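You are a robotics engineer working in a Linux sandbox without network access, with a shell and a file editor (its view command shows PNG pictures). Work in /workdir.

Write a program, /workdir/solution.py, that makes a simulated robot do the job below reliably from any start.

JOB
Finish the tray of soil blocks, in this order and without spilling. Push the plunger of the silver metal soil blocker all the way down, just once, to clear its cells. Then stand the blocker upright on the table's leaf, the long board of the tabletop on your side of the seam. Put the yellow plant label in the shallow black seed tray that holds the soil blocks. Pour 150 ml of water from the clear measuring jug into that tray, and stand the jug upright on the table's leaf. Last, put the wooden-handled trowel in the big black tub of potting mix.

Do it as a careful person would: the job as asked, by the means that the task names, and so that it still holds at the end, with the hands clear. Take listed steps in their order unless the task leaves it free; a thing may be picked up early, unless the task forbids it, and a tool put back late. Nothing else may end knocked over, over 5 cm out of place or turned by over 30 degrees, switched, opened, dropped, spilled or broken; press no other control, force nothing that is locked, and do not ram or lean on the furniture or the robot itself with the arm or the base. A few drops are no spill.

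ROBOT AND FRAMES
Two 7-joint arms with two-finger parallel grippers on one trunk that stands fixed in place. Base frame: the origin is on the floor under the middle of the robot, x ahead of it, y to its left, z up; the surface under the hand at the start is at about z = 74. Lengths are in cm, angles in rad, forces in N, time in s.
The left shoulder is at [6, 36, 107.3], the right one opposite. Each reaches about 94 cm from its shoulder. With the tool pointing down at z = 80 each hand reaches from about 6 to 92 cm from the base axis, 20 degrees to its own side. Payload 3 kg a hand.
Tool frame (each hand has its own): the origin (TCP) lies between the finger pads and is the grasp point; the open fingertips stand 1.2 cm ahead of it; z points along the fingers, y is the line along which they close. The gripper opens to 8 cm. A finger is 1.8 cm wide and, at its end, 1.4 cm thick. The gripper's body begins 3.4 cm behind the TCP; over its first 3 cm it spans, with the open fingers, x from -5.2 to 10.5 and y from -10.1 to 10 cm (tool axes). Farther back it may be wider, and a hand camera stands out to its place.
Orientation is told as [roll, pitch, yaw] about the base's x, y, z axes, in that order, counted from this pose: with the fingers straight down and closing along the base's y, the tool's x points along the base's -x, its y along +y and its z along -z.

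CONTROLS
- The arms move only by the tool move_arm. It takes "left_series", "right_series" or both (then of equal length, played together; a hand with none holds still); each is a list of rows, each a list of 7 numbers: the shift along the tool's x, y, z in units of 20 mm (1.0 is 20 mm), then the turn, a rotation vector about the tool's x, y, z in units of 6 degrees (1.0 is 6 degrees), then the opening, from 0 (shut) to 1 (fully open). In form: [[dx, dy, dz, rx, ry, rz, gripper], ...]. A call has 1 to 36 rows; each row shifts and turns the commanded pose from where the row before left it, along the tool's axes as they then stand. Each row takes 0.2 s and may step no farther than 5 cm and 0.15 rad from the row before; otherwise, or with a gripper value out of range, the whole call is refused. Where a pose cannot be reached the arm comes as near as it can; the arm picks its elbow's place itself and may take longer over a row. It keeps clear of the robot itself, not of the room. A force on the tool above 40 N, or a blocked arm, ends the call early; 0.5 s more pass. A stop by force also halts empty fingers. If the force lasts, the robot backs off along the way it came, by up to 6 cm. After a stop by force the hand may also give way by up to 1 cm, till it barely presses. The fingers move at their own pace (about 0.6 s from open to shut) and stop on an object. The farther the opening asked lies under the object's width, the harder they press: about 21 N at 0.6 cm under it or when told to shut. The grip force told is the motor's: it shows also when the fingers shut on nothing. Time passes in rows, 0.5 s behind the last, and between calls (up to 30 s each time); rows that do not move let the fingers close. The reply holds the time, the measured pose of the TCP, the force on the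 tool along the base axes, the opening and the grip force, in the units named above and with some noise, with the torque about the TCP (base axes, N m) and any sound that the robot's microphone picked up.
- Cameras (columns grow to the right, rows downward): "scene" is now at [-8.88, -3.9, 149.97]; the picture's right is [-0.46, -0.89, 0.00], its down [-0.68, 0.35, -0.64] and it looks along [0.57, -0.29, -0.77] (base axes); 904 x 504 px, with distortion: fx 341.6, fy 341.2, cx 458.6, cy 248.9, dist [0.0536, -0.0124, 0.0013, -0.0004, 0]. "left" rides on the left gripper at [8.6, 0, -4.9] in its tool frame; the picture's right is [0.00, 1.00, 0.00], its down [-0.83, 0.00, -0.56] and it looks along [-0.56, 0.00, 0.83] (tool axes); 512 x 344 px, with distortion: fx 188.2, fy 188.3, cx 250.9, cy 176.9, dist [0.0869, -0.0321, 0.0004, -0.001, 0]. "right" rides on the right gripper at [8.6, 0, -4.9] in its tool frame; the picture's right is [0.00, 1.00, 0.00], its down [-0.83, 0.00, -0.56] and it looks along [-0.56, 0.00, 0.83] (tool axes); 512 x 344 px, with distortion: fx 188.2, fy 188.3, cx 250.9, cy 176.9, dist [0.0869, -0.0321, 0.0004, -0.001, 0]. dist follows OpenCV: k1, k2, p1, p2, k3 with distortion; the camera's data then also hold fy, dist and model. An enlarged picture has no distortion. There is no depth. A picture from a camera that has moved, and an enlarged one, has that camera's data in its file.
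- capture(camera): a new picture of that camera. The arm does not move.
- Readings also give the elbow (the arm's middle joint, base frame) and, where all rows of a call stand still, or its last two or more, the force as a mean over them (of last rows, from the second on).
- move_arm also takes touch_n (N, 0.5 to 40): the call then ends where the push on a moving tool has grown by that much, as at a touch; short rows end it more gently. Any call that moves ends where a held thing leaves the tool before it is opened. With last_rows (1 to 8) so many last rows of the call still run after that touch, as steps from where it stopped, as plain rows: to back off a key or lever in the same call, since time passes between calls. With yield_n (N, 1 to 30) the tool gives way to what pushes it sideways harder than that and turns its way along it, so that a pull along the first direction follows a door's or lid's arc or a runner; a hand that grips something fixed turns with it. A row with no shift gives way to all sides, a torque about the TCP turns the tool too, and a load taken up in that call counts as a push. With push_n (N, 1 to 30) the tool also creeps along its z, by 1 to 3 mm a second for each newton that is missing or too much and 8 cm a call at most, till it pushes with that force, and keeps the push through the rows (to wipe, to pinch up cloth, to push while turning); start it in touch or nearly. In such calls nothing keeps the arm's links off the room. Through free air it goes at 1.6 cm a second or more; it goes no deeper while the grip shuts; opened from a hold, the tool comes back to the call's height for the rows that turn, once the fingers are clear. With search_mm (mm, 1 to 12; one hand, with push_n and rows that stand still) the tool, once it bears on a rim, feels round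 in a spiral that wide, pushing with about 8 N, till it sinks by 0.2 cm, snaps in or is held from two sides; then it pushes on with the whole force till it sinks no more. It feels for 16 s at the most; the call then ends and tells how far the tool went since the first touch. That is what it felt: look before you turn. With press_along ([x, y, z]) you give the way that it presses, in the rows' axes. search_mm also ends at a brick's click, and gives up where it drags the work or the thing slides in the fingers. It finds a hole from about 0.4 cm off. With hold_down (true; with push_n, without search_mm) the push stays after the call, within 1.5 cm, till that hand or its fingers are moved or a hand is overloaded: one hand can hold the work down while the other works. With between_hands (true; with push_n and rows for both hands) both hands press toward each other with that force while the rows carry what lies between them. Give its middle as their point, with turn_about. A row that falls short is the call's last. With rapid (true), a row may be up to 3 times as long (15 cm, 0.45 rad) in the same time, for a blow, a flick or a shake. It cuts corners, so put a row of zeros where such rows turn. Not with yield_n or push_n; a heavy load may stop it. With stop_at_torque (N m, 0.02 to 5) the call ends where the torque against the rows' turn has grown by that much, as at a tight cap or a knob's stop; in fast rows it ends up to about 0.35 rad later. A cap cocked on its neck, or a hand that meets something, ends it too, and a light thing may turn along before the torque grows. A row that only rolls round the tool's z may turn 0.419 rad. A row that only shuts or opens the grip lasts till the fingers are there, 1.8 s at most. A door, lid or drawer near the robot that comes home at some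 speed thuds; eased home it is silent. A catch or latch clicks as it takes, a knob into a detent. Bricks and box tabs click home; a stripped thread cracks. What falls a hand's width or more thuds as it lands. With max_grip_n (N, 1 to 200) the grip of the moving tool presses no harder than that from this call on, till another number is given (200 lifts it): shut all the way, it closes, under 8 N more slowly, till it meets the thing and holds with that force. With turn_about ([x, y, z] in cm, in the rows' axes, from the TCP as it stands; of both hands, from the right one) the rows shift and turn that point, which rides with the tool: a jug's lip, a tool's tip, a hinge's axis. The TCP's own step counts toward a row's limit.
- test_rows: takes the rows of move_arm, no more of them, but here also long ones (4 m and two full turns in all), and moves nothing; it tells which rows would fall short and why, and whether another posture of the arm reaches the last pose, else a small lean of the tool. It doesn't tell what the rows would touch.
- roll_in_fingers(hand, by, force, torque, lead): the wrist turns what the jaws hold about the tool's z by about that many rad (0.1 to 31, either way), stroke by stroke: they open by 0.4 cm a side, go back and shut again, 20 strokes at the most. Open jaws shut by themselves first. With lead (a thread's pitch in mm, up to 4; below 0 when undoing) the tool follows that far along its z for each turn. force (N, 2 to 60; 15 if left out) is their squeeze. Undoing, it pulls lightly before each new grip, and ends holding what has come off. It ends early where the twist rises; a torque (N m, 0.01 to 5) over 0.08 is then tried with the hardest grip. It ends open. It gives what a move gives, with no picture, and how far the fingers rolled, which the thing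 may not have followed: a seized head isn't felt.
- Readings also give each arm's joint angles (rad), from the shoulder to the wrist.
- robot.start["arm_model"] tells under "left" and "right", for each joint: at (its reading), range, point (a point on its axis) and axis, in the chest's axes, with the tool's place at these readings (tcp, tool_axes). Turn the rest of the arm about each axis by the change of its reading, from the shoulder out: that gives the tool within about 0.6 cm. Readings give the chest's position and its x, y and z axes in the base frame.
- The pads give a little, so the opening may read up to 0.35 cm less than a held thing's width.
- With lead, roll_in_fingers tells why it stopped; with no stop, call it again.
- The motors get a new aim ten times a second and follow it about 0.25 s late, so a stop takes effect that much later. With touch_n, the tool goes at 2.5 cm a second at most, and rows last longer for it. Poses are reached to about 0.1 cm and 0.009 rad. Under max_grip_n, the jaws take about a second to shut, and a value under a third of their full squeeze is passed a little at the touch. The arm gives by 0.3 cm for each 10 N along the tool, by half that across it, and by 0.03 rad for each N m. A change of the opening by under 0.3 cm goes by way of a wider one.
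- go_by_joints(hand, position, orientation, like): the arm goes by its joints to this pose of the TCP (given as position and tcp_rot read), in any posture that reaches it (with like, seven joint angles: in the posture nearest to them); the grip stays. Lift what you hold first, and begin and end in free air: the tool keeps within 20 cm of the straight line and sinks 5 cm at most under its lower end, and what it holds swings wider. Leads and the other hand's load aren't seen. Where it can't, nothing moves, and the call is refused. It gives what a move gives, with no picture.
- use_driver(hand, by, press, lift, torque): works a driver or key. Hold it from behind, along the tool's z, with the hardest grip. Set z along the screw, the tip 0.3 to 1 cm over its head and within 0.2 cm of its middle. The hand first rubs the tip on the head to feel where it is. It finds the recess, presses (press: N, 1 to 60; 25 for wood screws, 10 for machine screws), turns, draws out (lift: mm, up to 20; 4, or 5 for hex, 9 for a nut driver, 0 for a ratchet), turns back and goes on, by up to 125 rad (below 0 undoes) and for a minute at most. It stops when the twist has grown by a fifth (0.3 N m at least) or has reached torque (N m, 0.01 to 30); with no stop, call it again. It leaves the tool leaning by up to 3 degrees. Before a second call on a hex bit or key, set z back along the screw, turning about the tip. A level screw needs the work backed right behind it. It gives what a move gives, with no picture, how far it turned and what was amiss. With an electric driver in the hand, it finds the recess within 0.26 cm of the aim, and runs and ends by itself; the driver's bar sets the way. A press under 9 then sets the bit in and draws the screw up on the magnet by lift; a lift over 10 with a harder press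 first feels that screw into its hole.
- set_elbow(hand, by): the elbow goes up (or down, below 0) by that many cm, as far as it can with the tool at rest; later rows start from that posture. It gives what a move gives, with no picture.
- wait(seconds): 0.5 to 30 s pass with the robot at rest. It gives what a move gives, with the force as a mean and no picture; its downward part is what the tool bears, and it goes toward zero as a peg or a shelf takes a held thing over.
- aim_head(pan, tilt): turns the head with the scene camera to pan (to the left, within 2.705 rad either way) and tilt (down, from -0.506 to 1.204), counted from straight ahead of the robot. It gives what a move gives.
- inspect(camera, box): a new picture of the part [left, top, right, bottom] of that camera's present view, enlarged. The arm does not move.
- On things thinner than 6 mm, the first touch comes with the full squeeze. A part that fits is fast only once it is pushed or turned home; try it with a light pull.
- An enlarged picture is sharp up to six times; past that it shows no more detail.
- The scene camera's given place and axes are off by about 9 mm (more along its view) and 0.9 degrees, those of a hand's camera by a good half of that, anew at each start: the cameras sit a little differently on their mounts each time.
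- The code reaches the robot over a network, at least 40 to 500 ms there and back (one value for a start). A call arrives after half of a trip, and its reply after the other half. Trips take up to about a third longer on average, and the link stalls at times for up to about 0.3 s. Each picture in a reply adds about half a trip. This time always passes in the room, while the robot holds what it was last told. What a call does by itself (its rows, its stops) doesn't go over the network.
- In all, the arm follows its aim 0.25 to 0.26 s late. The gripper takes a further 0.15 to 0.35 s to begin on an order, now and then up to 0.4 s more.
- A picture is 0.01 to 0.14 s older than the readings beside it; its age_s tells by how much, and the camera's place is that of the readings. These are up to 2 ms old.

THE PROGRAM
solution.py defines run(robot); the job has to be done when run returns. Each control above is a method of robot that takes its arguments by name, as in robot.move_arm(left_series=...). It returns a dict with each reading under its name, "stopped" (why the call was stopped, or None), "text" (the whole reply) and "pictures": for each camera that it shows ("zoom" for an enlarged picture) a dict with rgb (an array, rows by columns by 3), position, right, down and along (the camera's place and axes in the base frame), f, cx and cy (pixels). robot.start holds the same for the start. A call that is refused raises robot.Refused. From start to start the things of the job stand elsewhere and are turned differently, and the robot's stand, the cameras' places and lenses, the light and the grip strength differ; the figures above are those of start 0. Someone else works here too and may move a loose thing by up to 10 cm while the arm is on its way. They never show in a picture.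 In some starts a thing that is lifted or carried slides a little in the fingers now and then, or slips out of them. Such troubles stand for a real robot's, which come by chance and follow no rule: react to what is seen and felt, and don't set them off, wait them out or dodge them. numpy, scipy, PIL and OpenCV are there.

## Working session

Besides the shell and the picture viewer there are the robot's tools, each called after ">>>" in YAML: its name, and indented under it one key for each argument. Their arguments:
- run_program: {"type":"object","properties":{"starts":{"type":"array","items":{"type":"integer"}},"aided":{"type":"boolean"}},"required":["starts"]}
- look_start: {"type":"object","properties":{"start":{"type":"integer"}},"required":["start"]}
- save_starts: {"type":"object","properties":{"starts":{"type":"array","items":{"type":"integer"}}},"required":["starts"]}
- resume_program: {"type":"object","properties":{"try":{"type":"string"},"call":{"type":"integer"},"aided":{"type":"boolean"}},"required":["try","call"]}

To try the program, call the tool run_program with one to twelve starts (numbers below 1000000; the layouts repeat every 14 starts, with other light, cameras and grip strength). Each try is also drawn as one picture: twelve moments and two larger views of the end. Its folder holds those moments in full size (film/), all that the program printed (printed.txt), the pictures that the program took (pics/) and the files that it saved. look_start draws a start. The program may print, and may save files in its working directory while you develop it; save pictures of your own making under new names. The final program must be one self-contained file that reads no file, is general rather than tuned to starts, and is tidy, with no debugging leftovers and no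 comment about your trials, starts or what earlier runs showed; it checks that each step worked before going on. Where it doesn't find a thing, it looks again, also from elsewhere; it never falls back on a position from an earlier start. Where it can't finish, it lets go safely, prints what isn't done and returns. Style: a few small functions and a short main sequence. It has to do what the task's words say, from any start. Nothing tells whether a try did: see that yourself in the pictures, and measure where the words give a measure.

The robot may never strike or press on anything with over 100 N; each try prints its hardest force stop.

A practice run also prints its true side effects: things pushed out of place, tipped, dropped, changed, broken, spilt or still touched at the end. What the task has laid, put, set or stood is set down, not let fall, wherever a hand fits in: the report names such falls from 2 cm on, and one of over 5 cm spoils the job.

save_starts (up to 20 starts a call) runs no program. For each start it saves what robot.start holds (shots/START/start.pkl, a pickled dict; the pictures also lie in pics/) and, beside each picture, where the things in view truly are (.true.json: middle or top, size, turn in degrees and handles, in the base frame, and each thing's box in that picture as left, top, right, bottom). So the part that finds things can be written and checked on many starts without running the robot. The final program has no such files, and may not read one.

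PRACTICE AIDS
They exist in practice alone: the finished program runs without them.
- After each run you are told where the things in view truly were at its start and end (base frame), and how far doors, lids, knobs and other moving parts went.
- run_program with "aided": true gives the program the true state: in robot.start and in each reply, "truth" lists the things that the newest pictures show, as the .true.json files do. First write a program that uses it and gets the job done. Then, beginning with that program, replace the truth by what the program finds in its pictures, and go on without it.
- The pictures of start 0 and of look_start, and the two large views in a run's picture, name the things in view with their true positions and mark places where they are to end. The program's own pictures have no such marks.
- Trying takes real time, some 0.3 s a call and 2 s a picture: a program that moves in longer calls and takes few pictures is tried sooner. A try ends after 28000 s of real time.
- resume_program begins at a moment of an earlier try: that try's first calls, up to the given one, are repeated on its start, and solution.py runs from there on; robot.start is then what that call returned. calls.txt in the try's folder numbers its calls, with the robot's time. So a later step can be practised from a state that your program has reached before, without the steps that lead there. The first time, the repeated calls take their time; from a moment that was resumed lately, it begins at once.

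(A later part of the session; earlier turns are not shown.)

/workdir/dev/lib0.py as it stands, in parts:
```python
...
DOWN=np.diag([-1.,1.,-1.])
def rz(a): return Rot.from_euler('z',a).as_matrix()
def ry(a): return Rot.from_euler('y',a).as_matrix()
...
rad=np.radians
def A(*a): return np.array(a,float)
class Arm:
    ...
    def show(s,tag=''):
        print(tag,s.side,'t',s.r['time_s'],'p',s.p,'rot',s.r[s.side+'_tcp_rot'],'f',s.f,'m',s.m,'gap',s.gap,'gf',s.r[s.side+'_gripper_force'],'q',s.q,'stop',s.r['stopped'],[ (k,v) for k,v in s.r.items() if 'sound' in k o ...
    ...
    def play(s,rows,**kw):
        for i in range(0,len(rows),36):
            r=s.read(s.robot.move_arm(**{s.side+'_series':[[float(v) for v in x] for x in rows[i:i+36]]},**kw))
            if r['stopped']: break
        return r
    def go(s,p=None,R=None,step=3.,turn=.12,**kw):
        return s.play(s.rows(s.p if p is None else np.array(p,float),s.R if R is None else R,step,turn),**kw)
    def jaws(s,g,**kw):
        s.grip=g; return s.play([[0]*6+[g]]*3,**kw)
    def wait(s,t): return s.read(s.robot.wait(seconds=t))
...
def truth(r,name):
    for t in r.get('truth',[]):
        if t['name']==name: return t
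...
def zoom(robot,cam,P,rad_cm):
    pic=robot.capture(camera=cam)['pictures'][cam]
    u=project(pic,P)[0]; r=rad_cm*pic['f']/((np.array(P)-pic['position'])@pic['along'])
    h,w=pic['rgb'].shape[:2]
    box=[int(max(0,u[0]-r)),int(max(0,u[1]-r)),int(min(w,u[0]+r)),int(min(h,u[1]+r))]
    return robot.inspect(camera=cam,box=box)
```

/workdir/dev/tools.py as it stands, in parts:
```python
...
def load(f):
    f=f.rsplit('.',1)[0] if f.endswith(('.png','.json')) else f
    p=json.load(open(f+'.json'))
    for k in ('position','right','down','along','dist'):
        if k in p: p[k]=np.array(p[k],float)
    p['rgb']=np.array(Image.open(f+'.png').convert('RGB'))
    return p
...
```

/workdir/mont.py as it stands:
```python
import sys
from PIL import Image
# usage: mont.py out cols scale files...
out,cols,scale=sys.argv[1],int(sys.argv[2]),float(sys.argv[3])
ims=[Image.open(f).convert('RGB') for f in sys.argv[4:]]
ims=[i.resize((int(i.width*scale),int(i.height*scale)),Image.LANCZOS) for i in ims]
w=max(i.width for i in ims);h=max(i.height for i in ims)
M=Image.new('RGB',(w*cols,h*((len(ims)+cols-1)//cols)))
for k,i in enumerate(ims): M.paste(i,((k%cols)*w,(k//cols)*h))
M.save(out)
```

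View /workdir/v/a.png

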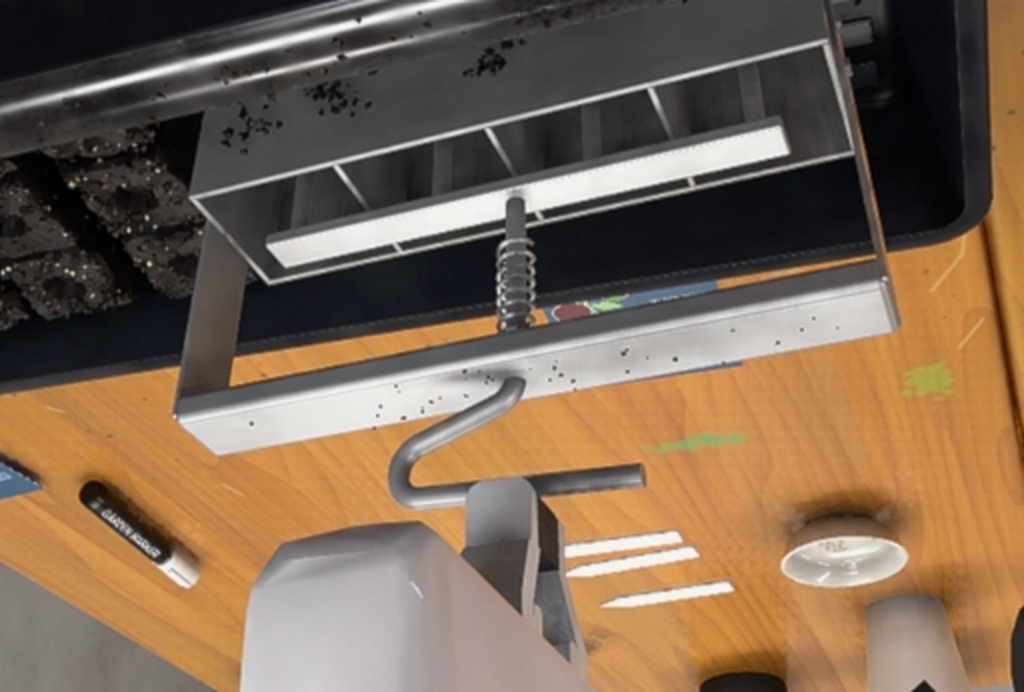

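```bash
cd /workdir; cat > dev/e4.py <<'EOF'
def run(robot):
    L=Arm(robot,'left'); Rr=Arm(robot,'right')
    b=A(*truth(robot.start,'soil blocker')['centre'])
    L.grip=.5
    L.go(A(b[0],b[1],104),DOWN)
    L.go(A(b[0],b[1],99.6),DOWN,step=1); L.show('at')
    L.jaws(0); L.show('shut')
    L.go(A(b[0],b[1],108),DOWN,step=1)
    L.go(A(52,25,135),DOWN,step=2); L.show()
    Rr.go(A(50,5,107),rz(1.57)@ry(rad(-80))@DOWN); Rr.show()
    zoom(robot,'right',L.p-A(0,0,25),12)
    Rr.go(A(50,5,96),rz(1.57)@ry(rad(-90))@DOWN); Rr.show()
    Rr.go(A(50,20,100),rz(1.57)@ry(rad(-105))@DOWN); Rr.show()
    zoom(robot,'right',L.p-A(0,0,25),8)
    zoom(robot,'scene',b-A(0,0,9),12)
    Rr.go(A(50,0,100),rz(1.57)@ry(rad(-90))@DOWN); Rr.show()
    L.go(A(42,25,104),DOWN,step=2)
    L.go(A(42,25,97),DOWN,step=.3,touch_n=3); L.show('down')
    L.jaws(.5)
    L.go(A(42,25,103),DOWN); L.jaws(0)
    L.play([[0,0,.25,0,0,0,0]]*13+[[0]*7]*3); L.show('p')
    for k in range(12):
        L.play([[0,0,.125,0,0,0,0]]+[[0]*7]*4)
        print(L.p,L.f)
        if L.f[2]>30 or L.r['stopped']: break
    L.go(A(42,25,106),DOWN,step=.5); L.show('up')
EOF
cat dev/lib0.py dev/e4.py > solution.py
```

```text
(no output)
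```

>>> run_program:
  starts: [2]
  aided: true

```text
start 2: the program ran to its end; ended at 63 s after 29 calls; force stops 0; side effects: none; picture: runs/006_start2/film.png
truly, at the start (base frame, cm): soil blocker plunger middle [74.4, 11.8, 85.1], slid to -0.0 (shut 0.0, open 5.3); soil blocker middle [74.3, 11.8, 83.2], turned -180.0 degrees; table leaf top [40.0, 30.0, 74.0], turned -180.0 degrees; plant label middle [42.5, 42.6, 74.1], turned -55.0 degrees; seed tray middle [86.3, 11.0, 77.2], turned 176.0 degrees; measuring jug middle [33.1, -7.5, 81.2], turned 0.0 degrees; garden trowel middle [38.1, -24.7, 74.6], turned -90.0 degrees; mixing tub middle [84.9, -24.5, 81.8], turned 178.0 degrees
truly, at the end (base frame, cm): soil blocker plunger middle [42.2, 25.1, 84.7], slid to -0.0 (shut 0.0, open 5.3); soil blocker middle [42.1, 25.1, 82.7], turned 180.0 degrees; table leaf top [40.0, 30.0, 74.0], turned -180.0 degrees; plant label middle [42.5, 42.6, 74.1], turned -55.0 degrees; seed tray middle [86.3, 11.0, 77.2], turned 176.0 degrees; measuring jug middle [33.1, -7.5, 81.2], turned 0.0 degrees; garden trowel middle [38.1, -24.7, 74.6], turned -90.0 degrees; mixing tub middle [84.9, -24.5, 81.8], turned 178.0 degrees
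truly, parts that move: soil blocker plunger slides from 0 (shut) to 53 (open) mm: -0 at the start, -0 to 47.5 on the way, -0 at the end
at left t 4.7 p [74.24 11.82 99.44] rot [0.0, 0.0, 0.0] f [ 0.2 -1.   0. ] m [0.0, 0.0, 0.01] gap 4.02 gf 0.1 q [ 0.255  0.627  0.117  1.363 -0.075  1.157  0.379] stop None []
shut left t 6.6 p [74.22 11.83 99.45] rot [0.0, 0.0, 0.0] f [-0.18  0.23 -0.08] m [-0.07, -0.03, 0.0] gap 0.6 gf 20.1 q [ 0.255  0.625  0.117  1.363 -0.075  1.157  0.379] stop None []
 left t 13.9 p [ 52.04  24.96 134.67] rot [-0.001, -0.007, 0.009] f [ 0.1 -0.5 -7.3] m [0.0, 0.02, 0.0] gap 0.6 gf 19.8 q [ 0.152 -0.187  0.072  1.564  0.014  1.758  0.232] stop None []
 right t 18.3 p [ 49.95   4.95 107.07] rot [0.005, -1.396, 1.566] f [-0.4 -0.5  0.1] m [0.01, 0.02, -0.01] gap 7.98 gf 0.0 q [ 0.819  0.077 -0.304  2.283  1.84   1.101 -2.368] stop None []
 right t 21.0 p [49.93  5.03 95.8 ] rot [-2.876, -1.566, -1.834] f [0.2 0.2 1.3] m [-0.02, 0.0, 0.01] gap 7.98 gf 0.1 q [ 0.728  0.396 -0.271  2.271  2.042  1.442 -2.663] stop None []
 right t 23.0 p [ 50.19  20.16 100.24] rot [3.135, -1.314, -1.567] f [ 0.1 -0.4  0. ] m [0.04, 0.01, 0.03] gap 7.98 gf 0.0 q [ 0.813  0.574 -0.12   1.967  2.342  1.457 -2.655] stop None []
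 right t 27.4 p [50.05 -0.15 99.88] rot [-2.979, -1.564, -1.738] f [ 0.3 -0.1  0.5] m [-0.05, 0.03, 0.07] gap 7.98 gf 0.1 q [ 0.684  0.251 -0.328  2.365  1.936  1.454 -2.611] stop None []
down left t 36.2 p [41.97 25.06 99.18] rot [-0.002, 0.0, -0.002] f [-0.1 -0.7 -6.6] m [0.0, 0.06, -0.01] gap 0.59 gf 19.5 q [ 0.182 -0.419  0.119  2.721  0.066  0.836  0.243] stop stopped in row 18 (left hand): the force on the tool changed by as much as was asked; the commanded pose now lies on the row's line, as far along as the tool got []
p left t 45.2 p [42.17 25.01 97.07] rot [-0.004, -0.002, -0.002] f [-0.69 -1.04 12.45] m [-0.02, 0.14, -0.01] gap 0.0 gf 15.7 q [ 0.178 -0.367  0.122  2.742  0.066  0.763  0.243] stop None []
[42.14 25.01 96.89] [-1.65 -0.64 12.86]
[42.17 25.02 96.74] [ 1.81 -0.41 13.56]
[42.19 25.02 96.41] [ 2.03 -0.69 14.26]
[42.17 25.02 96.22] [ 1.53  2.34 16.03]
[42.17 25.02 96.22] [-0.13  0.08 20.8 ]
[42.17 25.02 96.21] [-1.44  0.79 25.75]
[42.17 25.02 96.21] [-3.06  1.7  30.56]
up left t 62.9 p [ 41.76  24.99 104.72] rot [0.007, 0.007, -0.002] f [ 0.4  0.  -0.4] m [0.03, 0.0, -0.01] gap 0.0 gf 15.7 q [ 0.18  -0.51   0.117  2.637  0.061  1.021  0.248] stop None []
```

```bash
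cd /workdir; python3 mont.py v/a.png 2 1 runs/006_start2/pics/*zoom.png
```

```text
(no output)
```

View /workdir/v/a.png

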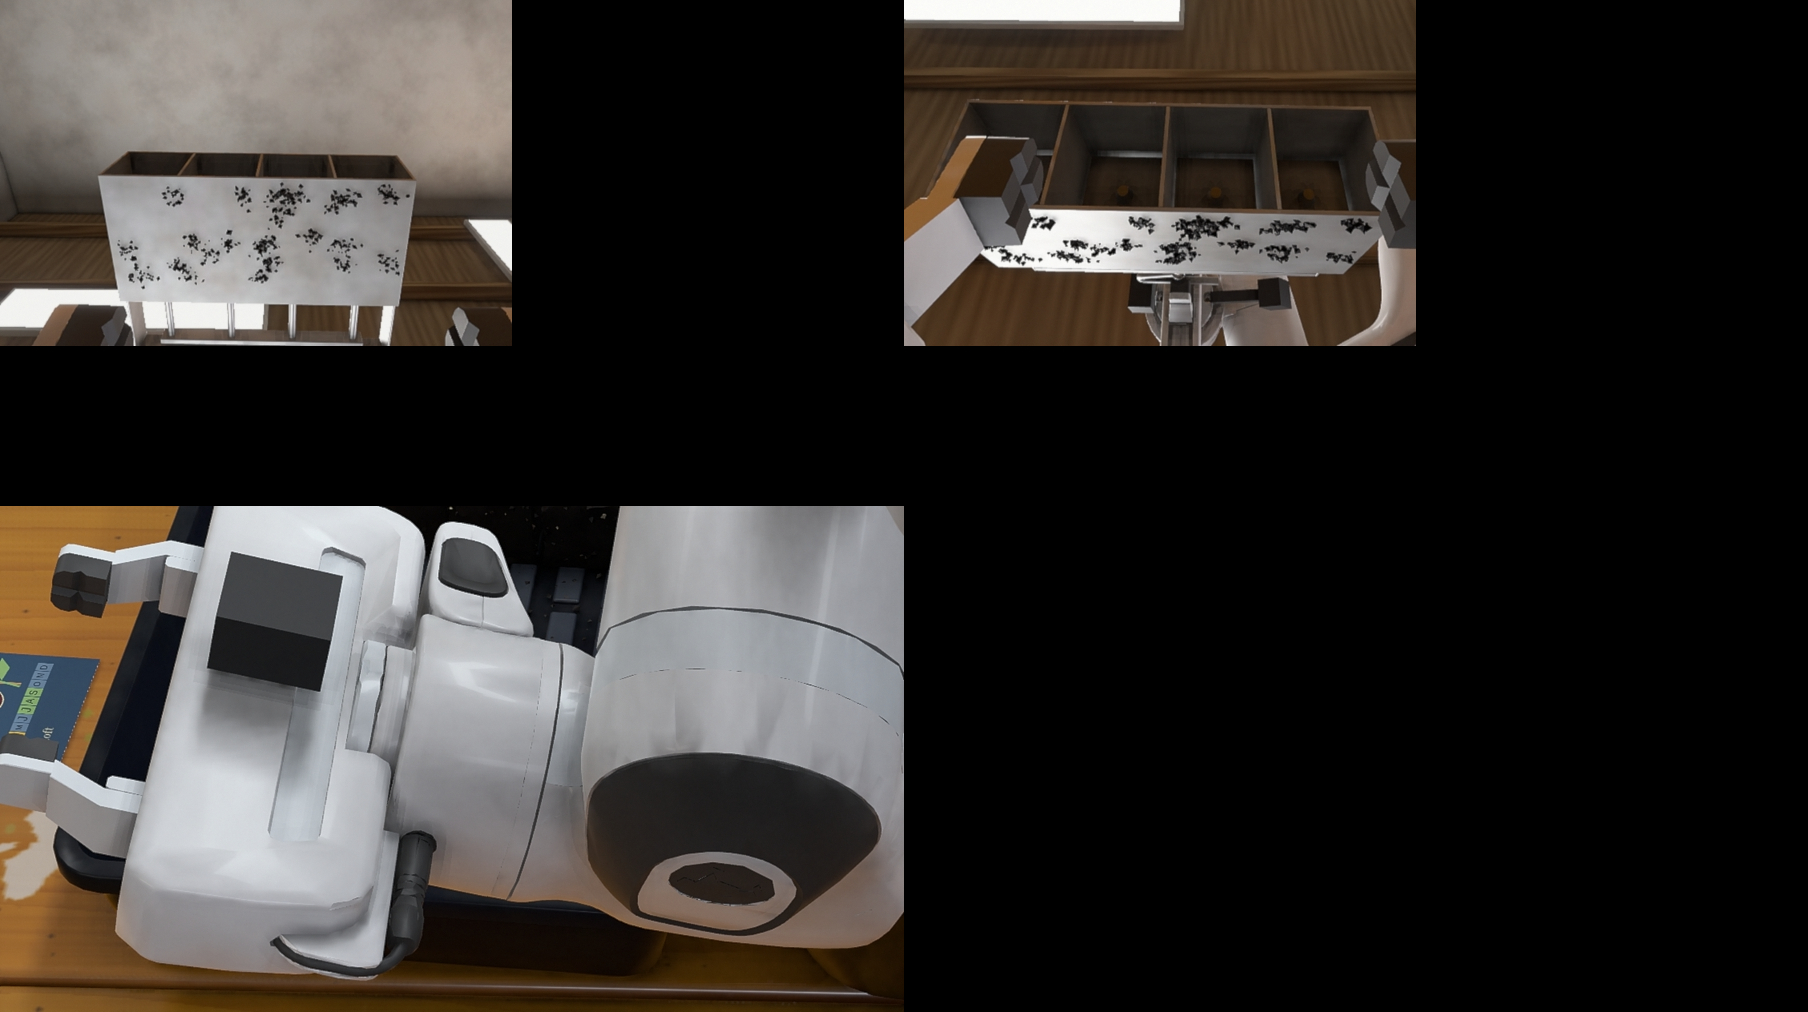

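```bash
cd /workdir/dev; ls ../runs/006_start2/pics/*zoom.png; python3 -c "
from tools import *
import glob
f=sorted(glob.glob('../runs/006_start2/pics/*zoom.png'))[1]
p=load(f)
def ray(u,v): return p['along']+p['right']*(u-p['cx'])/p['f']+p['down']*(v-p['cy'])/p['f']
for u,v in [(1123-904,191),(1216-904,192),(1308-904,195)]:
    d=ray(u,v); t=(24.96-p['position'][1])/d[1]; print('pin',p['position']+t*d)
for z in (109.7,):
  for u,v in [(1066-904,103),(1168-904,105),(1270-904,107),(1162-904,209),(1285-904,211),(1370-904,108)]:
    d=ray(u,v); t=(z-p['position'][2])/d[2]; print('rim',p['position']+t*d)
"
```

```text
../runs/006_start2/pics/010_zoom.png
../runs/006_start2/pics/015_zoom.png
../runs/006_start2/pics/017_zoom.png
pin [ 53.8929291   24.96       111.21577161]
pin [ 49.47497138  24.96       111.32033883]
pin [ 45.02792034  24.96       111.69147897]
rim [ 57.05489007  28.83660689 109.7       ]
rim [ 51.86375579  28.72848969 109.7       ]
rim [ 46.7160828   28.62127767 109.7       ]
rim [ 51.85514125  23.65057424 109.7       ]
rim [ 46.60673114  23.5798475  109.7       ]
rim [ 41.69682637  28.57181207 109.7       ]
```

```bash
cd /workdir; cat > dev/e5.py <<'EOF'
def run(robot):
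    L=Arm(robot,'left'); Rr=Arm(robot,'right')
    b=A(*truth(robot.start,'soil blocker')['centre'])
    L.grip=0
    L.go(A(b[0],b[1],103),DOWN); L.show('above')
    L.play([[0,0,.25,0,0,0,0]]*13+[[0]*7]*3); L.show('p')
    def st():
        r=robot.capture(camera='left'); print(L.p,L.r['left_tcp_rot'],L.f,L.r['stopped'],truth(r,'soil blocker plunger')['now'],truth(r,'soil blocker'))
    L.play([[0]*7]*5,push_n=22); st()
    for k in range(7):
        L.play([[0,0,0,1/6,0,0,0]]*2+[[0]*7]*2,push_n=22,turn_about=[0,2.7,22]); st()
    L.play([[0,0,0,-1/6,0,0,0]]*14+[[0]*7]*2,push_n=22,turn_about=[0,2.7,22]); st()
    L.play([[0,0,-.25,0,0,0,0]]*18+[[0]*7]*3); st()
EOF
cat dev/lib0.py dev/e5.py > solution.py
```

```text
(no output)
```

>>> run_program:
  starts: [2]
  aided: true

```text
start 2: the program ran to its end; ended at 35 s after 22 calls; force stops 0; side effects: none; picture: runs/007_start2/film.png
truly, at the start (base frame, cm): soil blocker plunger middle [74.4, 11.8, 85.1], slid to -0.0 (shut 0.0, open 5.3); soil blocker middle [74.3, 11.8, 83.2], turned -180.0 degrees; table leaf top [40.0, 30.0, 74.0], turned -180.0 degrees; plant label middle [42.5, 42.6, 74.1], turned -55.0 degrees; seed tray middle [86.3, 11.0, 77.2], turned 176.0 degrees; measuring jug middle [33.1, -7.5, 81.2], turned 0.0 degrees; garden trowel middle [38.1, -24.7, 74.6], turned -90.0 degrees; mixing tub middle [84.9, -24.5, 81.8], turned 178.0 degrees
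truly, at the end (base frame, cm): soil blocker plunger middle [74.4, 11.8, 85.1], slid to -0.0 (shut 0.0, open 5.3); soil blocker middle [74.4, 11.8, 83.2], turned 179.0 degrees; table leaf top [40.0, 30.0, 74.0], turned -180.0 degrees; plant label middle [42.5, 42.6, 74.1], turned -55.0 degrees; seed tray middle [86.3, 11.0, 77.2], turned 176.0 degrees; measuring jug middle [33.1, -7.5, 81.2], turned 0.0 degrees; garden trowel middle [38.1, -24.7, 74.6], turned -90.0 degrees; mixing tub middle [84.9, -24.5, 81.8], turned 178.0 degrees; soil block middle [90.9, 9.8, 76.6], turned 176.0 degrees; soil block middle [91.5, 14.6, 76.6], turned 176.0 degrees; soil block middle [90.5, 5.0, 76.6], turned 176.0 degrees; soil block middle [91.8, 19.4, 76.6], turned 176.0 degrees; soil block middle [97.0, 9.4, 76.6], turned 175.0 degrees; soil block middle [97.4, 14.2, 76.6], turned 177.0 degrees; soil block middle [96.5, 4.6, 76.6], turned 175.0 degrees; soil block middle [97.8, 19.0, 76.6], turned 175.0 degrees
truly, parts that move: soil blocker plunger slides from 0 (shut) to 53 (open) mm: -0 at the start, -0 to 53 on the way, -0 at the end
above left t 3.0 p [ 74.39  11.72 103.05] rot [0.002, 0.005, 0.0] f [-0.1 -0.1  0.1] m [0.04, 0.01, 0.0] gap 0.0 gf 13.0 q [ 0.257  0.613  0.119  1.292 -0.072  1.248  0.377] stop None []
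p left t 7.1 p [74.35 11.72 97.3 ] rot [-0.002, -0.004, 0.002] f [-0.9   1.28 13.19] m [0.01, 0.1, 0.01] gap 0.0 gf 13.2 q [ 0.257  0.649  0.113  1.382 -0.077  1.112  0.382] stop None []
[74.35 11.74 96.69] [-0.002, -0.004, 0.002] [-2.74  1.59 16.62] None 4.75 {'name': 'soil blocker', 'centre': [74.3, 11.8, 83.2], 'size': [21.1, 5.4, 17.4], 'yaw': -180.0, 'tilt': 0, 'foot_top_z': [74.5, 91.9]}
[74.37 12.35 96.69] [-0.044, -0.004, -0.004] [-4.34 -2.15 21.3 ] None 4.8 {'name': 'soil blocker', 'centre': [74.3, 12.0, 83.2], 'size': [21.1, 5.4, 17.4], 'yaw': -180.0, 'tilt': 1, 'foot_top_z': [74.5, 92.0]}
[74.36 13.12 96.66] [-0.075, -0.009, -0.003] [-3.28 -1.08 21.95] None 4.89 {'name': 'soil blocker', 'centre': [74.4, 12.4, 83.3], 'size': [21.1, 5.4, 17.4], 'yaw': -180.0, 'tilt': 3, 'foot_top_z': [74.4, 92.2]}
[74.37 13.91 96.61] [-0.107, -0.005, -0.005] [-2.44  0.3  21.72] None 4.99 {'name': 'soil blocker', 'centre': [74.3, 12.7, 83.4], 'size': [21.1, 5.4, 17.4], 'yaw': 179.0, 'tilt': 6, 'foot_top_z': [74.5, 92.3]}
[74.41 14.82 96.51] [-0.143, -0.009, 0.0] [-2.33  0.85 22.92] None 5.09 {'name': 'soil blocker', 'centre': [74.4, 13.0, 83.4], 'size': [21.1, 5.4, 17.4], 'yaw': 179.0, 'tilt': 8, 'foot_top_z': [74.5, 92.4]}
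[74.43 15.63 96.41] [-0.177, -0.005, 0.0] [-3.19  1.29 21.63] None 5.18 {'name': 'soil blocker', 'centre': [74.4, 13.4, 83.5], 'size': [21.1, 5.4, 17.4], 'yaw': 179.0, 'tilt': 10, 'foot_top_z': [74.5, 92.5]}
[74.45 16.48 96.25] [-0.213, -0.01, 0.0] [-0.8  2.2 20.9] None 5.28 {'name': 'soil blocker', 'centre': [74.4, 13.7, 83.5], 'size': [21.1, 5.4, 17.4], 'yaw': 179.0, 'tilt': 13, 'foot_top_z': [74.5, 92.6]}
[74.48 17.16 96.16] [-0.241, -0.009, 0.003] [-2.02  2.61 22.12] None 5.3 {'name': 'soil blocker', 'centre': [74.4, 14.0, 83.6], 'size': [21.1, 5.4, 17.4], 'yaw': 179.0, 'tilt': 15, 'foot_top_z': [74.4, 92.7]}
[74.39 11.69 96.69] [-0.005, -0.004, 0.002] [-4.12  0.59 22.67] None 4.75 {'name': 'soil blocker', 'centre': [74.4, 11.7, 83.2], 'size': [21.1, 5.4, 17.4], 'yaw': 179.0, 'tilt': 0, 'foot_top_z': [74.5, 91.9]}
[ 74.26  11.63 104.23] [0.002, 0.002, 0.002] [-0.21 -0.04  0.11] None -0.0 {'name': 'soil blocker', 'centre': [74.4, 11.8, 83.2], 'size': [21.1, 5.4, 17.4], 'yaw': 179.0, 'tilt': 0, 'foot_top_z': [74.5, 91.9]}
```

```bash
cd /workdir; cat > dev/e6.py <<'EOF'
def run(robot):
    L=Arm(robot,'left'); H=Arm(robot,'right')
    j=truth(robot.start,'measuring jug'); d=A(np.cos(rad(j['yaw'])),np.sin(rad(j['yaw'])),0); ax=A(*j['centre'][:2],74)-1.7*d
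    def st(tag):
        r=robot.capture(camera='right'); t=truth(r,'measuring jug'); print(tag,H.p,H.r['right_tcp_rot'],H.f,H.m,H.gap,H.r['right_gripper_force'],H.r['stopped'],t and (t['centre'],t['yaw'],t['tilt'],t['handles']))
    for rr,z in ((7.5,87.0),(8.9,86.2)):
        g=ax+rr*d; g[2]=z
        H.grip=.6
        H.go(g+A(0,0,6),DOWN); 
        for k in range(3): H.wait(10); print('tare',H.f)
        H.go(g,DOWN,step=.5,touch_n=4); st('at')
        H.jaws(0); st('shut')
        H.go(g+A(0,0,1.5),DOWN,step=.2); H.wait(3); st('lift')
        for k in range(4): H.wait(10); st('hold')
        H.go(g-A(0,0,.5),DOWN,step=.2,touch_n=4); st('down')
        H.jaws(.6); st('open')
        H.go(g+A(0,0,6),DOWN)
EOF
cat dev/lib0.py dev/e6.py > solution.py
```

```text
(no output)
```

>>> run_program:
  starts: [2]
  aided: true

```text
start 2: the program ran to its end; ended at 201 s after 48 calls; force stops 0; side effects: water jug is still touched; picture: runs/008_start2/film.png
truly, at the start (base frame, cm): soil blocker plunger middle [74.4, 11.8, 85.1], slid to -0.0 (shut 0.0, open 5.3); soil blocker middle [74.3, 11.8, 83.2], turned -180.0 degrees; table leaf top [40.0, 30.0, 74.0], turned -180.0 degrees; plant label middle [42.5, 42.6, 74.1], turned -55.0 degrees; seed tray middle [86.3, 11.0, 77.2], turned 176.0 degrees; measuring jug middle [33.1, -7.5, 81.2], turned 0.0 degrees; garden trowel middle [38.1, -24.7, 74.6], turned -90.0 degrees; mixing tub middle [84.9, -24.5, 81.8], turned 178.0 degrees
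truly, at the end (base frame, cm): soil blocker plunger middle [74.4, 11.8, 85.1], slid to -0.0 (shut 0.0, open 5.3); soil blocker middle [74.3, 11.8, 83.2], turned -180.0 degrees; table leaf top [40.0, 30.0, 74.0], turned -180.0 degrees; plant label middle [42.5, 42.6, 74.1], turned -55.0 degrees; seed tray middle [86.3, 11.0, 77.2], turned 176.0 degrees; measuring jug middle [38.1, -9.0, 83.0], turned -5.0 degrees; garden trowel middle [38.1, -24.7, 74.6], turned -90.0 degrees; mixing tub middle [84.9, -24.5, 81.8], turned 178.0 degrees
truly, parts that move: soil blocker plunger slides from 0 (shut) to 53 (open) mm: -0 at the start, -0 to -0 on the way, -0 at the end
9 None ([34.0, -7.4, 81.9], 0.0, 7, [[41.9, -7.4, 83.5]])
hold [38.9  -7.5  88.39] [0.0, -0.005, 0.0] [-0.07  0.08 -3.74] [0.03, -0.13, -0.01] 2.2 20.1 None ([34.0, -7.4, 81.9], 0.0, 7, [[41.9, -7.4, 83.5]])
hold [38.9  -7.5  88.42] [0.0, -0.002, 0.001] [-0.3  -0.01 -3.03] [0.01, -0.19, -0.04] 2.2 19.8 None ([34.0, -7.4, 81.9], 0.0, 7, [[41.9, -7.4, 83.6]])
hold [38.9  -7.5  88.42] [0.0, 0.0, 0.001] [-0.22 -0.04 -2.57] [-0.04, 0.13, 0.03] 2.2 19.7 None ([34.0, -7.4, 81.9], 0.0, 7, [[41.9, -7.4, 83.6]])
down [39.   -7.45 88.29] [0.0, 0.003, 0.0] [ 0.6  0.6 -1.1] [-0.04, 0.02, 0.03] 2.2 20.2 stopped in row 3 (right hand): the force on the tool changed by as much as was asked; the commanded pose now lies on the row's line, as far along as the tool got ([34.0, -7.4, 81.9], 0.0, 6, [[41.9, -7.4, 83.4]])
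open [39.02 -7.45 88.28] [0.0, 0.003, 0.0] [ 0.91  0.14 -0.36] [0.04, -0.01, -0.02] 4.82 0.7 None ([34.1, -7.0, 81.3], 6.0, 0, [[42.1, -6.2, 82.0]])
tare [-0.11 -0.01 -0.01]
tare [0.08 0.11 0.08]
tare [-0.01  0.01 -0.03]
at [40.28 -7.56 86.31] [0.0, 0.003, 0.0] [-0.4  0.2  0.4] [0.03, -0.02, 0.01] 4.8 0.0 None ([34.0, -7.0, 81.2], 5.0, 0, [[42.0, -6.2, 82.0]])
shut [40.28 -7.56 86.24] [0.0, 0.004, 0.007] [-0.75 -0.32 -0.18] [-0.01, 0.01, 0.07] 0.3 20.3 None ([34.4, -7.5, 81.3], 0.0, 0, [[42.5, -7.6, 82.0]])
lift [40.29 -7.45 87.71] [0.002, -0.002, -0.003] [-0.14  0.19 -3.  ] [0.01, -0.11, 0.0] 0.11 19.9 None ([35.4, -7.5, 82.2], -1.0, 9, [[43.2, -7.6, 84.2]])
hold [40.29 -7.44 87.71] [0.002, -0.002, -0.003] [-0.22  0.18 -3.01] [0.04, -0.07, -0.01] 0.1 19.6 None ([35.4, -7.5, 82.2], -1.0, 9, [[43.2, -7.6, 84.2]])
hold [40.29 -7.44 87.71] [0.002, 0.0, -0.003] [-0.39  0.2  -2.91] [0.0, 0.0, -0.01] 0.1 20.3 None ([35.4, -7.5, 82.2], -1.0, 9, [[43.2, -7.6, 84.2]])
hold [40.29 -7.44 87.71] [0.002, 0.0, -0.003] [-0.25  0.27 -2.84] [0.04, -0.02, -0.05] 0.12 20.5 None ([35.4, -7.5, 82.2], -1.0, 9, [[43.2, -7.6, 84.2]])
hold [40.29 -7.44 87.71] [0.002, 0.0, -0.003] [-0.29  0.28 -2.87] [0.04, -0.03, -0.04] 0.11 20.6 None ([35.4, -7.5, 82.2], -1.0, 9, [[43.2, -7.6, 84.2]])
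down [40.46 -7.52 86.74] [0.0, 0.0, -0.003] [-0.3  0.4 -3.2] [-0.01, -0.01, -0.03] 0.01 15.8 stopped in row 7 (right hand): the held thing left the tool; the commanded pose is now the measured one ([35.6, -7.6, 81.8], -1.0, 6, [[43.6, -7.6, 83.3]])
open [40.5  -7.53 86.81] [0.003, -0.005, -0.004] [ 0.11  0.25 -2.51] [-0.01, -0.02, -0.01] 4.75 0.0 None ([35.7, -8.7, 81.5], -11.0, 3, [[43.5, -10.3, 82.7]])
```

```bash
cd /workdir; cat $(ls -d runs/* | tail -1)/printed.txt | cut -c1-220
```

```text
tare [-0.09  0.02  0.04]
tare [-0.02  0.08 -0.04]
tare [-0.01 -0.02  0.03]
at [38.73 -7.52 87.08] [0.0, 0.0, 0.0] [-0.3 -0.2 -0.3] [0.02, 0.0, 0.02] 4.81 0.1 None ([33.1, -7.5, 81.2], 0.0, 0, [[41.1, -7.5, 82.0]])
shut [38.66 -7.54 87.08] [-0.002, 0.0, 0.0] [0.95 0.03 0.12] [-0.07, 0.02, 0.02] 2.17 20.2 None ([33.0, -7.5, 81.3], 0.0, 0, [[41.0, -7.5, 82.0]])
lift [38.91 -7.5  88.39] [0.002, -0.005, 0.0] [ 0.02  0.03 -4.04] [0.01, -0.19, 0.03] 2.2 19.4 None ([34.0, -7.4, 81.9], 0.0, 7, [[41.9, -7.4, 83.5]])
hold [38.9  -7.5  88.39] [0.0, -0.005, 0.0] [ 0.    0.24 -4.05] [0.0, -0.16, 0.0] 2.2 19.9 None ([34.0, -7.4, 81.9], 0.0, 7, [[41.9, -7.4, 83.5]])
hold [38.9  -7.5  88.39] [0.0, -0.005, 0.0] [-0.07  0.08 -3.74] [0.03, -0.13, -0.01] 2.2 20.1 None ([34.0, -7.4, 81.9], 0.0, 7, [[41.9, -7.4, 83.5]])
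hold [38.9  -7.5  88.42] [0.0, -0.002, 0.001] [-0.3  -0.01 -3.03] [0.01, -0.19, -0.04] 2.2 19.8 None ([34.0, -7.4, 81.9], 0.0, 7, [[41.9, -7.4, 83.6]])
hold [38.9  -7.5  88.42] [0.0, 0.0, 0.001] [-0.22 -0.04 -2.57] [-0.04, 0.13, 0.03] 2.2 19.7 None ([34.0, -7.4, 81.9], 0.0, 7, [[41.9, -7.4, 83.6]])
down [39.   -7.45 88.29] [0.0, 0.003, 0.0] [ 0.6  0.6 -1.1] [-0.04, 0.02, 0.03] 2.2 20.2 stopped in row 3 (right hand): the force on the tool changed by as much as was asked; the commanded pose now lies on the row's line
open [39.02 -7.45 88.28] [0.0, 0.003, 0.0] [ 0.91  0.14 -0.36] [0.04, -0.01, -0.02] 4.82 0.7 None ([34.1, -7.0, 81.3], 6.0, 0, [[42.1, -6.2, 82.0]])
tare [-0.11 -0.01 -0.01]
tare [0.08 0.11 0.08]
tare [-0.01  0.01 -0.03]
at [40.28 -7.56 86.31] [0.0, 0.003, 0.0] [-0.4  0.2  0.4] [0.03, -0.02, 0.01] 4.8 0.0 None ([34.0, -7.0, 81.2], 5.0, 0, [[42.0, -6.2, 82.0]])
shut [40.28 -7.56 86.24] [0.0, 0.004, 0.007] [-0.75 -0.32 -0.18] [-0.01, 0.01, 0.07] 0.3 20.3 None ([34.4, -7.5, 81.3], 0.0, 0, [[42.5, -7.6, 82.0]])
lift [40.29 -7.45 87.71] [0.002, -0.002, -0.003] [-0.14  0.19 -3.  ] [0.01, -0.11, 0.0] 0.11 19.9 None ([35.4, -7.5, 82.2], -1.0, 9, [[43.2, -7.6, 84.2]])
hold [40.29 -7.44 87.71] [0.002, -0.002, -0.003] [-0.22  0.18 -3.01] [0.04, -0.07, -0.01] 0.1 19.6 None ([35.4, -7.5, 82.2], -1.0, 9, [[43.2, -7.6, 84.2]])
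hold [40.29 -7.44 87.71] [0.002, 0.0, -0.003] [-0.39  0.2  -2.91] [0.0, 0.0, -0.01] 0.1 20.3 None ([35.4, -7.5, 82.2], -1.0, 9, [[43.2, -7.6, 84.2]])
hold [40.29 -7.44 87.71] [0.002, 0.0, -0.003] [-0.25  0.27 -2.84] [0.04, -0.02, -0.05] 0.12 20.5 None ([35.4, -7.5, 82.2], -1.0, 9, [[43.2, -7.6, 84.2]])
hold [40.29 -7.44 87.71] [0.002, 0.0, -0.003] [-0.29  0.28 -2.87] [0.04, -0.03, -0.04] 0.11 20.6 None ([35.4, -7.5, 82.2], -1.0, 9, [[43.2, -7.6, 84.2]])
down [40.46 -7.52 86.74] [0.0, 0.0, -0.003] [-0.3  0.4 -3.2] [-0.01, -0.01, -0.03] 0.01 15.8 stopped in row 7 (right hand): the held thing left the tool; the commanded pose is now the measured one ([35.6, -7.6, 81.8], -1
open [40.5  -7.53 86.81] [0.003, -0.005, -0.004] [ 0.11  0.25 -2.51] [-0.01, -0.02, -0.01] 4.75 0.0 None ([35.7, -8.7, 81.5], -11.0, 3, [[43.5, -10.3, 82.7]])
```

```bash
cd /workdir; cat > dev/e7.py <<'EOF'
def run(robot):
    H=Arm(robot,'left')
    j=dict(centre=[33.1,-7.5,81.2],yaw=0); d=A(1,0,0); ax=A(*j['centre'][:2],74)-1.7*d
    def st(tag):
        r=robot.capture(camera='left'); t=truth(r,'measuring jug'); print(tag,H.r['time_s'],H.p,H.f,H.m,H.gap,H.r['stopped'],t and [v for k,v in t.items() if k not in('name','size')],[v for k,v in H.r.items() if 'sound' in k or 'heard' in k])
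    R0=rz(rad(-90))@DOWN
    g=ax+8*d; g[2]=85.6
    H.grip=1
    H.go(g+A(0,0,20),R0); H.go(g+A(0,0,6),R0); H.show()
    H.wait(10); print('tare',H.f)
    H.go(g,R0,step=.5,touch_n=4); st('at')
    H.jaws(0); st('shut')
    H.go(g+A(0,0,3),R0,step=.2); H.wait(3); st('lift')
    for k in range(2): H.wait(20); st('hold')
    lip=A(-15,0,2.9)
    H.go(g+A(0,0,10),R0,step=1)
    H.go(A(45,15,96),R0,step=1.5)
    def pose(a,z=84):
        T=ry(-rad(a)); return A(68,15,z)-T@lip, T@R0
    H.go(*pose(30,95),step=1.5,turn=.03); st('30'); H.show()
    H.go(*pose(50,89),step=1,turn=.03); H.wait(10); st('50')
    for a in range(58,82,2):
        H.go(*pose(a,max(82,86-(a-58)*.3)),step=1,turn=.015); H.wait(3); f=H.f; H.wait(10); st('%d %s'%(a,f))
        if a in(70,): robot.inspect(camera='scene',box=[330,130,480,280])
    H.show()
    H.go(*pose(50,89),step=1,turn=.04); H.wait(10); st('50')
    H.go(*pose(30,95),step=1.5,turn=.04)
    H.go(A(45,15,96),R0,step=1.5); H.wait(10); st('up')
    H.go(A(45,15,88),R0,step=1.5)
    H.go(A(45,15,84),R0,step=.2,touch_n=4); st('down')
    H.jaws(1); st('open')
    H.go(A(45,15,100),R0)
EOF
cat dev/lib0.py dev/e7.py > solution.py; tail -3 runs/004_start2/calls.txt
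```

```text
43 97.1 s move_arm
44 100.8 s move_arm
45 101.1 s capture
```

>>> resume_program:
  try: "004_start2"
  call: 45
  aided: true

```text
start 2: the program ran to its end; ended at 453 s after 83 calls; force stops 0; side effects: none; picture: runs/009_start2/film.png
truly, at the start (base frame, cm): soil blocker plunger middle [74.4, 11.8, 85.1], slid to -0.0 (shut 0.0, open 5.3); soil blocker middle [74.3, 11.8, 83.2], turned -180.0 degrees; table leaf top [40.0, 30.0, 74.0], turned -180.0 degrees; plant label middle [42.5, 42.6, 74.1], turned -55.0 degrees; seed tray middle [86.3, 11.0, 77.2], turned 176.0 degrees; measuring jug middle [33.1, -7.5, 81.2], turned 0.0 degrees; garden trowel middle [38.1, -24.7, 74.6], turned -90.0 degrees; mixing tub middle [84.9, -24.5, 81.8], turned 178.0 degrees
truly, at the end (base frame, cm): soil blocker plunger middle [42.0, 65.2, 84.7], slid to -0.0 (shut 0.0, open 5.3); soil blocker middle [42.0, 65.1, 82.7], turned -90.0 degrees; table leaf top [40.0, 30.0, 74.0], turned -180.0 degrees; plant label middle [72.3, 13.9, 74.5], turned -90.0 degrees; seed tray middle [86.3, 11.0, 77.2], turned 176.0 degrees; measuring jug middle [39.2, 15.0, 81.2], turned 0.0 degrees; garden trowel middle [38.1, -24.7, 74.6], turned -90.0 degrees; mixing tub middle [84.9, -24.5, 81.8], turned 178.0 degrees
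truly, parts that move: soil blocker plunger slides from 0 (shut) to 53 (open) mm: -0 at the start, -0 to 46.7 on the way, -0 at the end
9, 89.1], 0.0, 65, [78.1, 100.0], [[81.9, 14.9, 96.6]]] []
64 [ 0.17  0.01 -3.25] 270.9 [77.15 15.01 96.47] [-0.03 -0.04 -3.26] [0.0, 0.05, 0.03] 4.8 None [[78.9, 15.0, 88.9], 1.0, 67, [78.1, 99.7], [[81.4, 15.0, 96.6]]] []
66 [ 0.   -0.06 -3.25] 287.5 [76.78 14.99 96.11] [ 0.02  0.   -2.9 ] [-0.01, 0.1, 0.0] 4.8 None [[78.8, 15.0, 88.6], 0.0, 69, [77.9, 99.3], [[81.0, 15.0, 96.4]]] []
68 [ 0.1   0.06 -2.92] 304.2 [76.29 15.04 95.77] [-0.04 -0.02 -2.68] [0.02, 0.08, -0.03] 4.8 None [[78.5, 15.1, 88.3], 0.0, 71, [77.8, 98.9], [[80.5, 15.1, 96.2]]] []
70 [ 0.09 -0.14 -2.55] 320.9 [75.98 15.04 95.67] [ 0.11  0.03 -2.59] [-0.02, 0.08, -0.04] 4.81 None [[78.4, 15.0, 88.3], 1.0, 72, [77.8, 98.8], [[80.2, 15.1, 96.2]]] []
72 [ 0.02  0.14 -2.48] 338.2 [75.58 14.74 95.81] [ 0.02 -0.03 -2.43] [-0.01, 0.07, 0.0] 4.81 None [[78.1, 14.8, 88.5], 0.0, 73, [78.1, 98.9], [[79.7, 14.8, 96.4]]] []
74 [-0.08  0.   -2.28] 355.4 [75.17 14.59 96.12] [ 0.   -0.04 -2.17] [0.05, 0.06, -0.01] 4.81 None [[78.0, 14.8, 88.9], -1.0, 75, [78.6, 99.2], [[79.3, 14.7, 96.8]]] []
76 [ 0.1   0.03 -2.24] 372.5 [74.63 14.6  96.44] [-0.08 -0.04 -2.13] [0.0, 0.09, -0.03] 4.81 None [[77.6, 14.8, 89.3], 0.0, 77, [79.1, 99.4], [[78.8, 14.8, 97.3]]] []
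78 [-0.01 -0.16 -2.13] 389.8 [73.95 14.55 96.84] [-0.01  0.01 -1.97] [0.0, 0.08, -0.01] 4.81 None [[77.2, 14.9, 89.8], -3.0, 79, [79.8, 99.8], [[78.1, 14.8, 97.8]]] []
80 [ 0.05  0.14 -1.87] 407.4 [73.04 14.86 97.15] [-0.02  0.11 -1.81] [0.0, 0.02, 0.01] 4.81 None [[76.6, 15.3, 90.2], -1.0, 81, [80.5, 100.0], [[77.1, 15.2, 98.3]]] []
 left t 407.4 p [73.04 14.86 97.15] rot [1.367, 0.017, -1.496] f [-0.02  0.11 -1.81] m [0.0, 0.02, 0.01] gap 4.81 gf 18.9 q [ 1.45   1.403 -1.323  2.136  0.073 -0.572 -0.251] stop None []
50 422.4 [79.86 15.05 98.55] [ 0.1  -0.07 -1.84] [0.0, 0.03, 0.0] 4.81 None [[79.7, 15.0, 90.8], 1.0, 53, [79.5, 102.1], [[84.0, 15.1, 97.7]]] []
up 442.4 [45.02 14.95 96.4 ] [-0.02  0.05 -1.79] [-0.01, -0.17, -0.03] 4.81 None [[39.0, 14.9, 91.5], 0.0, 3, [83.9, 99.2], [[47.0, 15.0, 92.7]]] []
down 447.6 [45.03 14.94 86.41] [ 0.7 -0.8 -1.2] [-0.01, -0.12, -0.02] 4.81 stopped in row 9 (left hand): the force on the tool changed by as much as was asked; the commanded pose now lies on the row's line, as far along as the tool got [[39.0, 14.9, 81.6], 0.0, 3, [73.9, 89.2], [[47.0, 15.0, 82.7]]] []
open 450.0 [44.96 14.94 86.43] [-0.05  0.03 -0.33] [0.0, -0.01, -0.01] 7.99 None [[39.2, 15.0, 81.2], 0.0, 0, [74.0, 88.5], [[47.3, 15.0, 82.0]]] []
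```

```bash
cd /workdir; cat $(ls -d runs/* | tail -1)/printed.txt | cut -c1-220 | head -16
```

```text
 left t 107.4 p [39.68 -7.64 91.66] rot [0.002, -0.002, -1.569] f [0.3 0.1 0.6] m [-0.02, 0.02, -0.02] gap 7.98 gf 0.0 q [ 0.74   0.23   0.175  2.21  -0.061  0.703 -0.614] stop None []
tare [ 0.   -0.05 -0.04]
at 121.7 [39.21 -7.49 85.65] [-0.3 -0.2 -0.4] [0.02, 0.0, 0.02] 7.98 None [[33.1, -7.5, 81.2], 0.0, 0, [74.0, 88.5], [[41.1, -7.5, 82.0]]] []
shut 124.2 [39.24 -7.5  85.68] [ 0.35 -0.08 -0.07] [0.0, 0.03, 0.01] 4.83 None [[33.0, -7.5, 81.2], 0.0, 0, [74.0, 88.5], [[41.0, -7.5, 82.0]]] []
lift 132.4 [39.33 -7.4  88.55] [ 0.03  0.13 -4.94] [-0.01, -0.35, 0.03] 4.8 None [[33.3, -7.4, 83.7], 0.0, 3, [75.9, 91.4], [[41.3, -7.3, 84.8]]] []
hold 153.8 [39.33 -7.4  88.55] [ 0.03 -0.02 -4.95] [0.03, -0.36, 0.02] 4.8 None [[33.3, -7.4, 83.7], 0.0, 3, [75.9, 91.4], [[41.3, -7.3, 84.8]]] []
hold 175.1 [39.33 -7.4  88.55] [ 0.01 -0.01 -5.06] [0.03, -0.37, 0.0] 4.8 None [[33.3, -7.4, 83.7], 0.0, 3, [75.9, 91.4], [[41.3, -7.3, 84.8]]] []
30 188.0 [ 82.21  15.07 100.06] [-0.7 -0.5 -4.8] [-0.02, -0.19, 0.02] 4.8 None [[79.4, 15.0, 92.8], 0.0, 33, [82.0, 103.7], [[85.8, 15.0, 97.8]]] []
 left t 188.0 p [ 82.21  15.07 100.06] rot [0.519, -0.005, -1.573] f [-0.7 -0.5 -4.8] m [-0.02, -0.19, 0.02] gap 4.8 gf 19.5 q [ 0.401  0.618 -0.15   1.546 -0.117  0.487 -1.18 ] stop None []
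50 202.8 [79.96 14.8  98.56] [ 0.02 -0.05 -5.06] [-0.05, 0.0, 0.01] 4.8 None [[79.9, 14.9, 90.8], 0.0, 53, [79.5, 102.1], [[84.1, 14.8, 97.7]]] []
58 [ 0.02 -0.02 -4.46] 220.6 [78.33 15.   97.22] [ 0.   -0.05 -4.26] [-0.03, 0.08, 0.03] 4.8 None [[79.2, 15.0, 89.5], 0.0, 61, [78.4, 100.6], [[82.5, 15.0, 96.9]]] []
60 [-0.05  0.05 -4.  ] 237.4 [78.   15.03 96.95] [ 0.   -0.01 -3.75] [0.02, 0.06, -0.02] 4.8 None [[79.3, 15.0, 89.3], 0.0, 63, [78.3, 100.3], [[82.2, 15.0, 96.8]]] []
62 [-0.02  0.02 -3.48] 254.2 [77.69 14.94 96.66] [ 0.01  0.   -3.41] [0.01, 0.04, 0.02] 4.8 None [[79.1, 14.9, 89.1], 0.0, 65, [78.1, 100.0], [[81.9, 14.9, 96.6]]] []
64 [ 0.17  0.01 -3.25] 270.9 [77.15 15.01 96.47] [-0.03 -0.04 -3.26] [0.0, 0.05, 0.03] 4.8 None [[78.9, 15.0, 88.9], 1.0, 67, [78.1, 99.7], [[81.4, 15.0, 96.6]]] []
66 [ 0.   -0.06 -3.25] 287.5 [76.78 14.99 96.11] [ 0.02  0.   -2.9 ] [-0.01, 0.1, 0.0] 4.8 None [[78.8, 15.0, 88.6], 0.0, 69, [77.9, 99.3], [[81.0, 15.0, 96.4]]] []
68 [ 0.1   0.06 -2.92] 304.2 [76.29 15.04 95.77] [-0.04 -0.02 -2.68] [0.02, 0.08, -0.03] 4.8 None [[78.5, 15.1, 88.3], 0.0, 71, [77.8, 98.9], [[80.5, 15.1, 96.2]]] []
```

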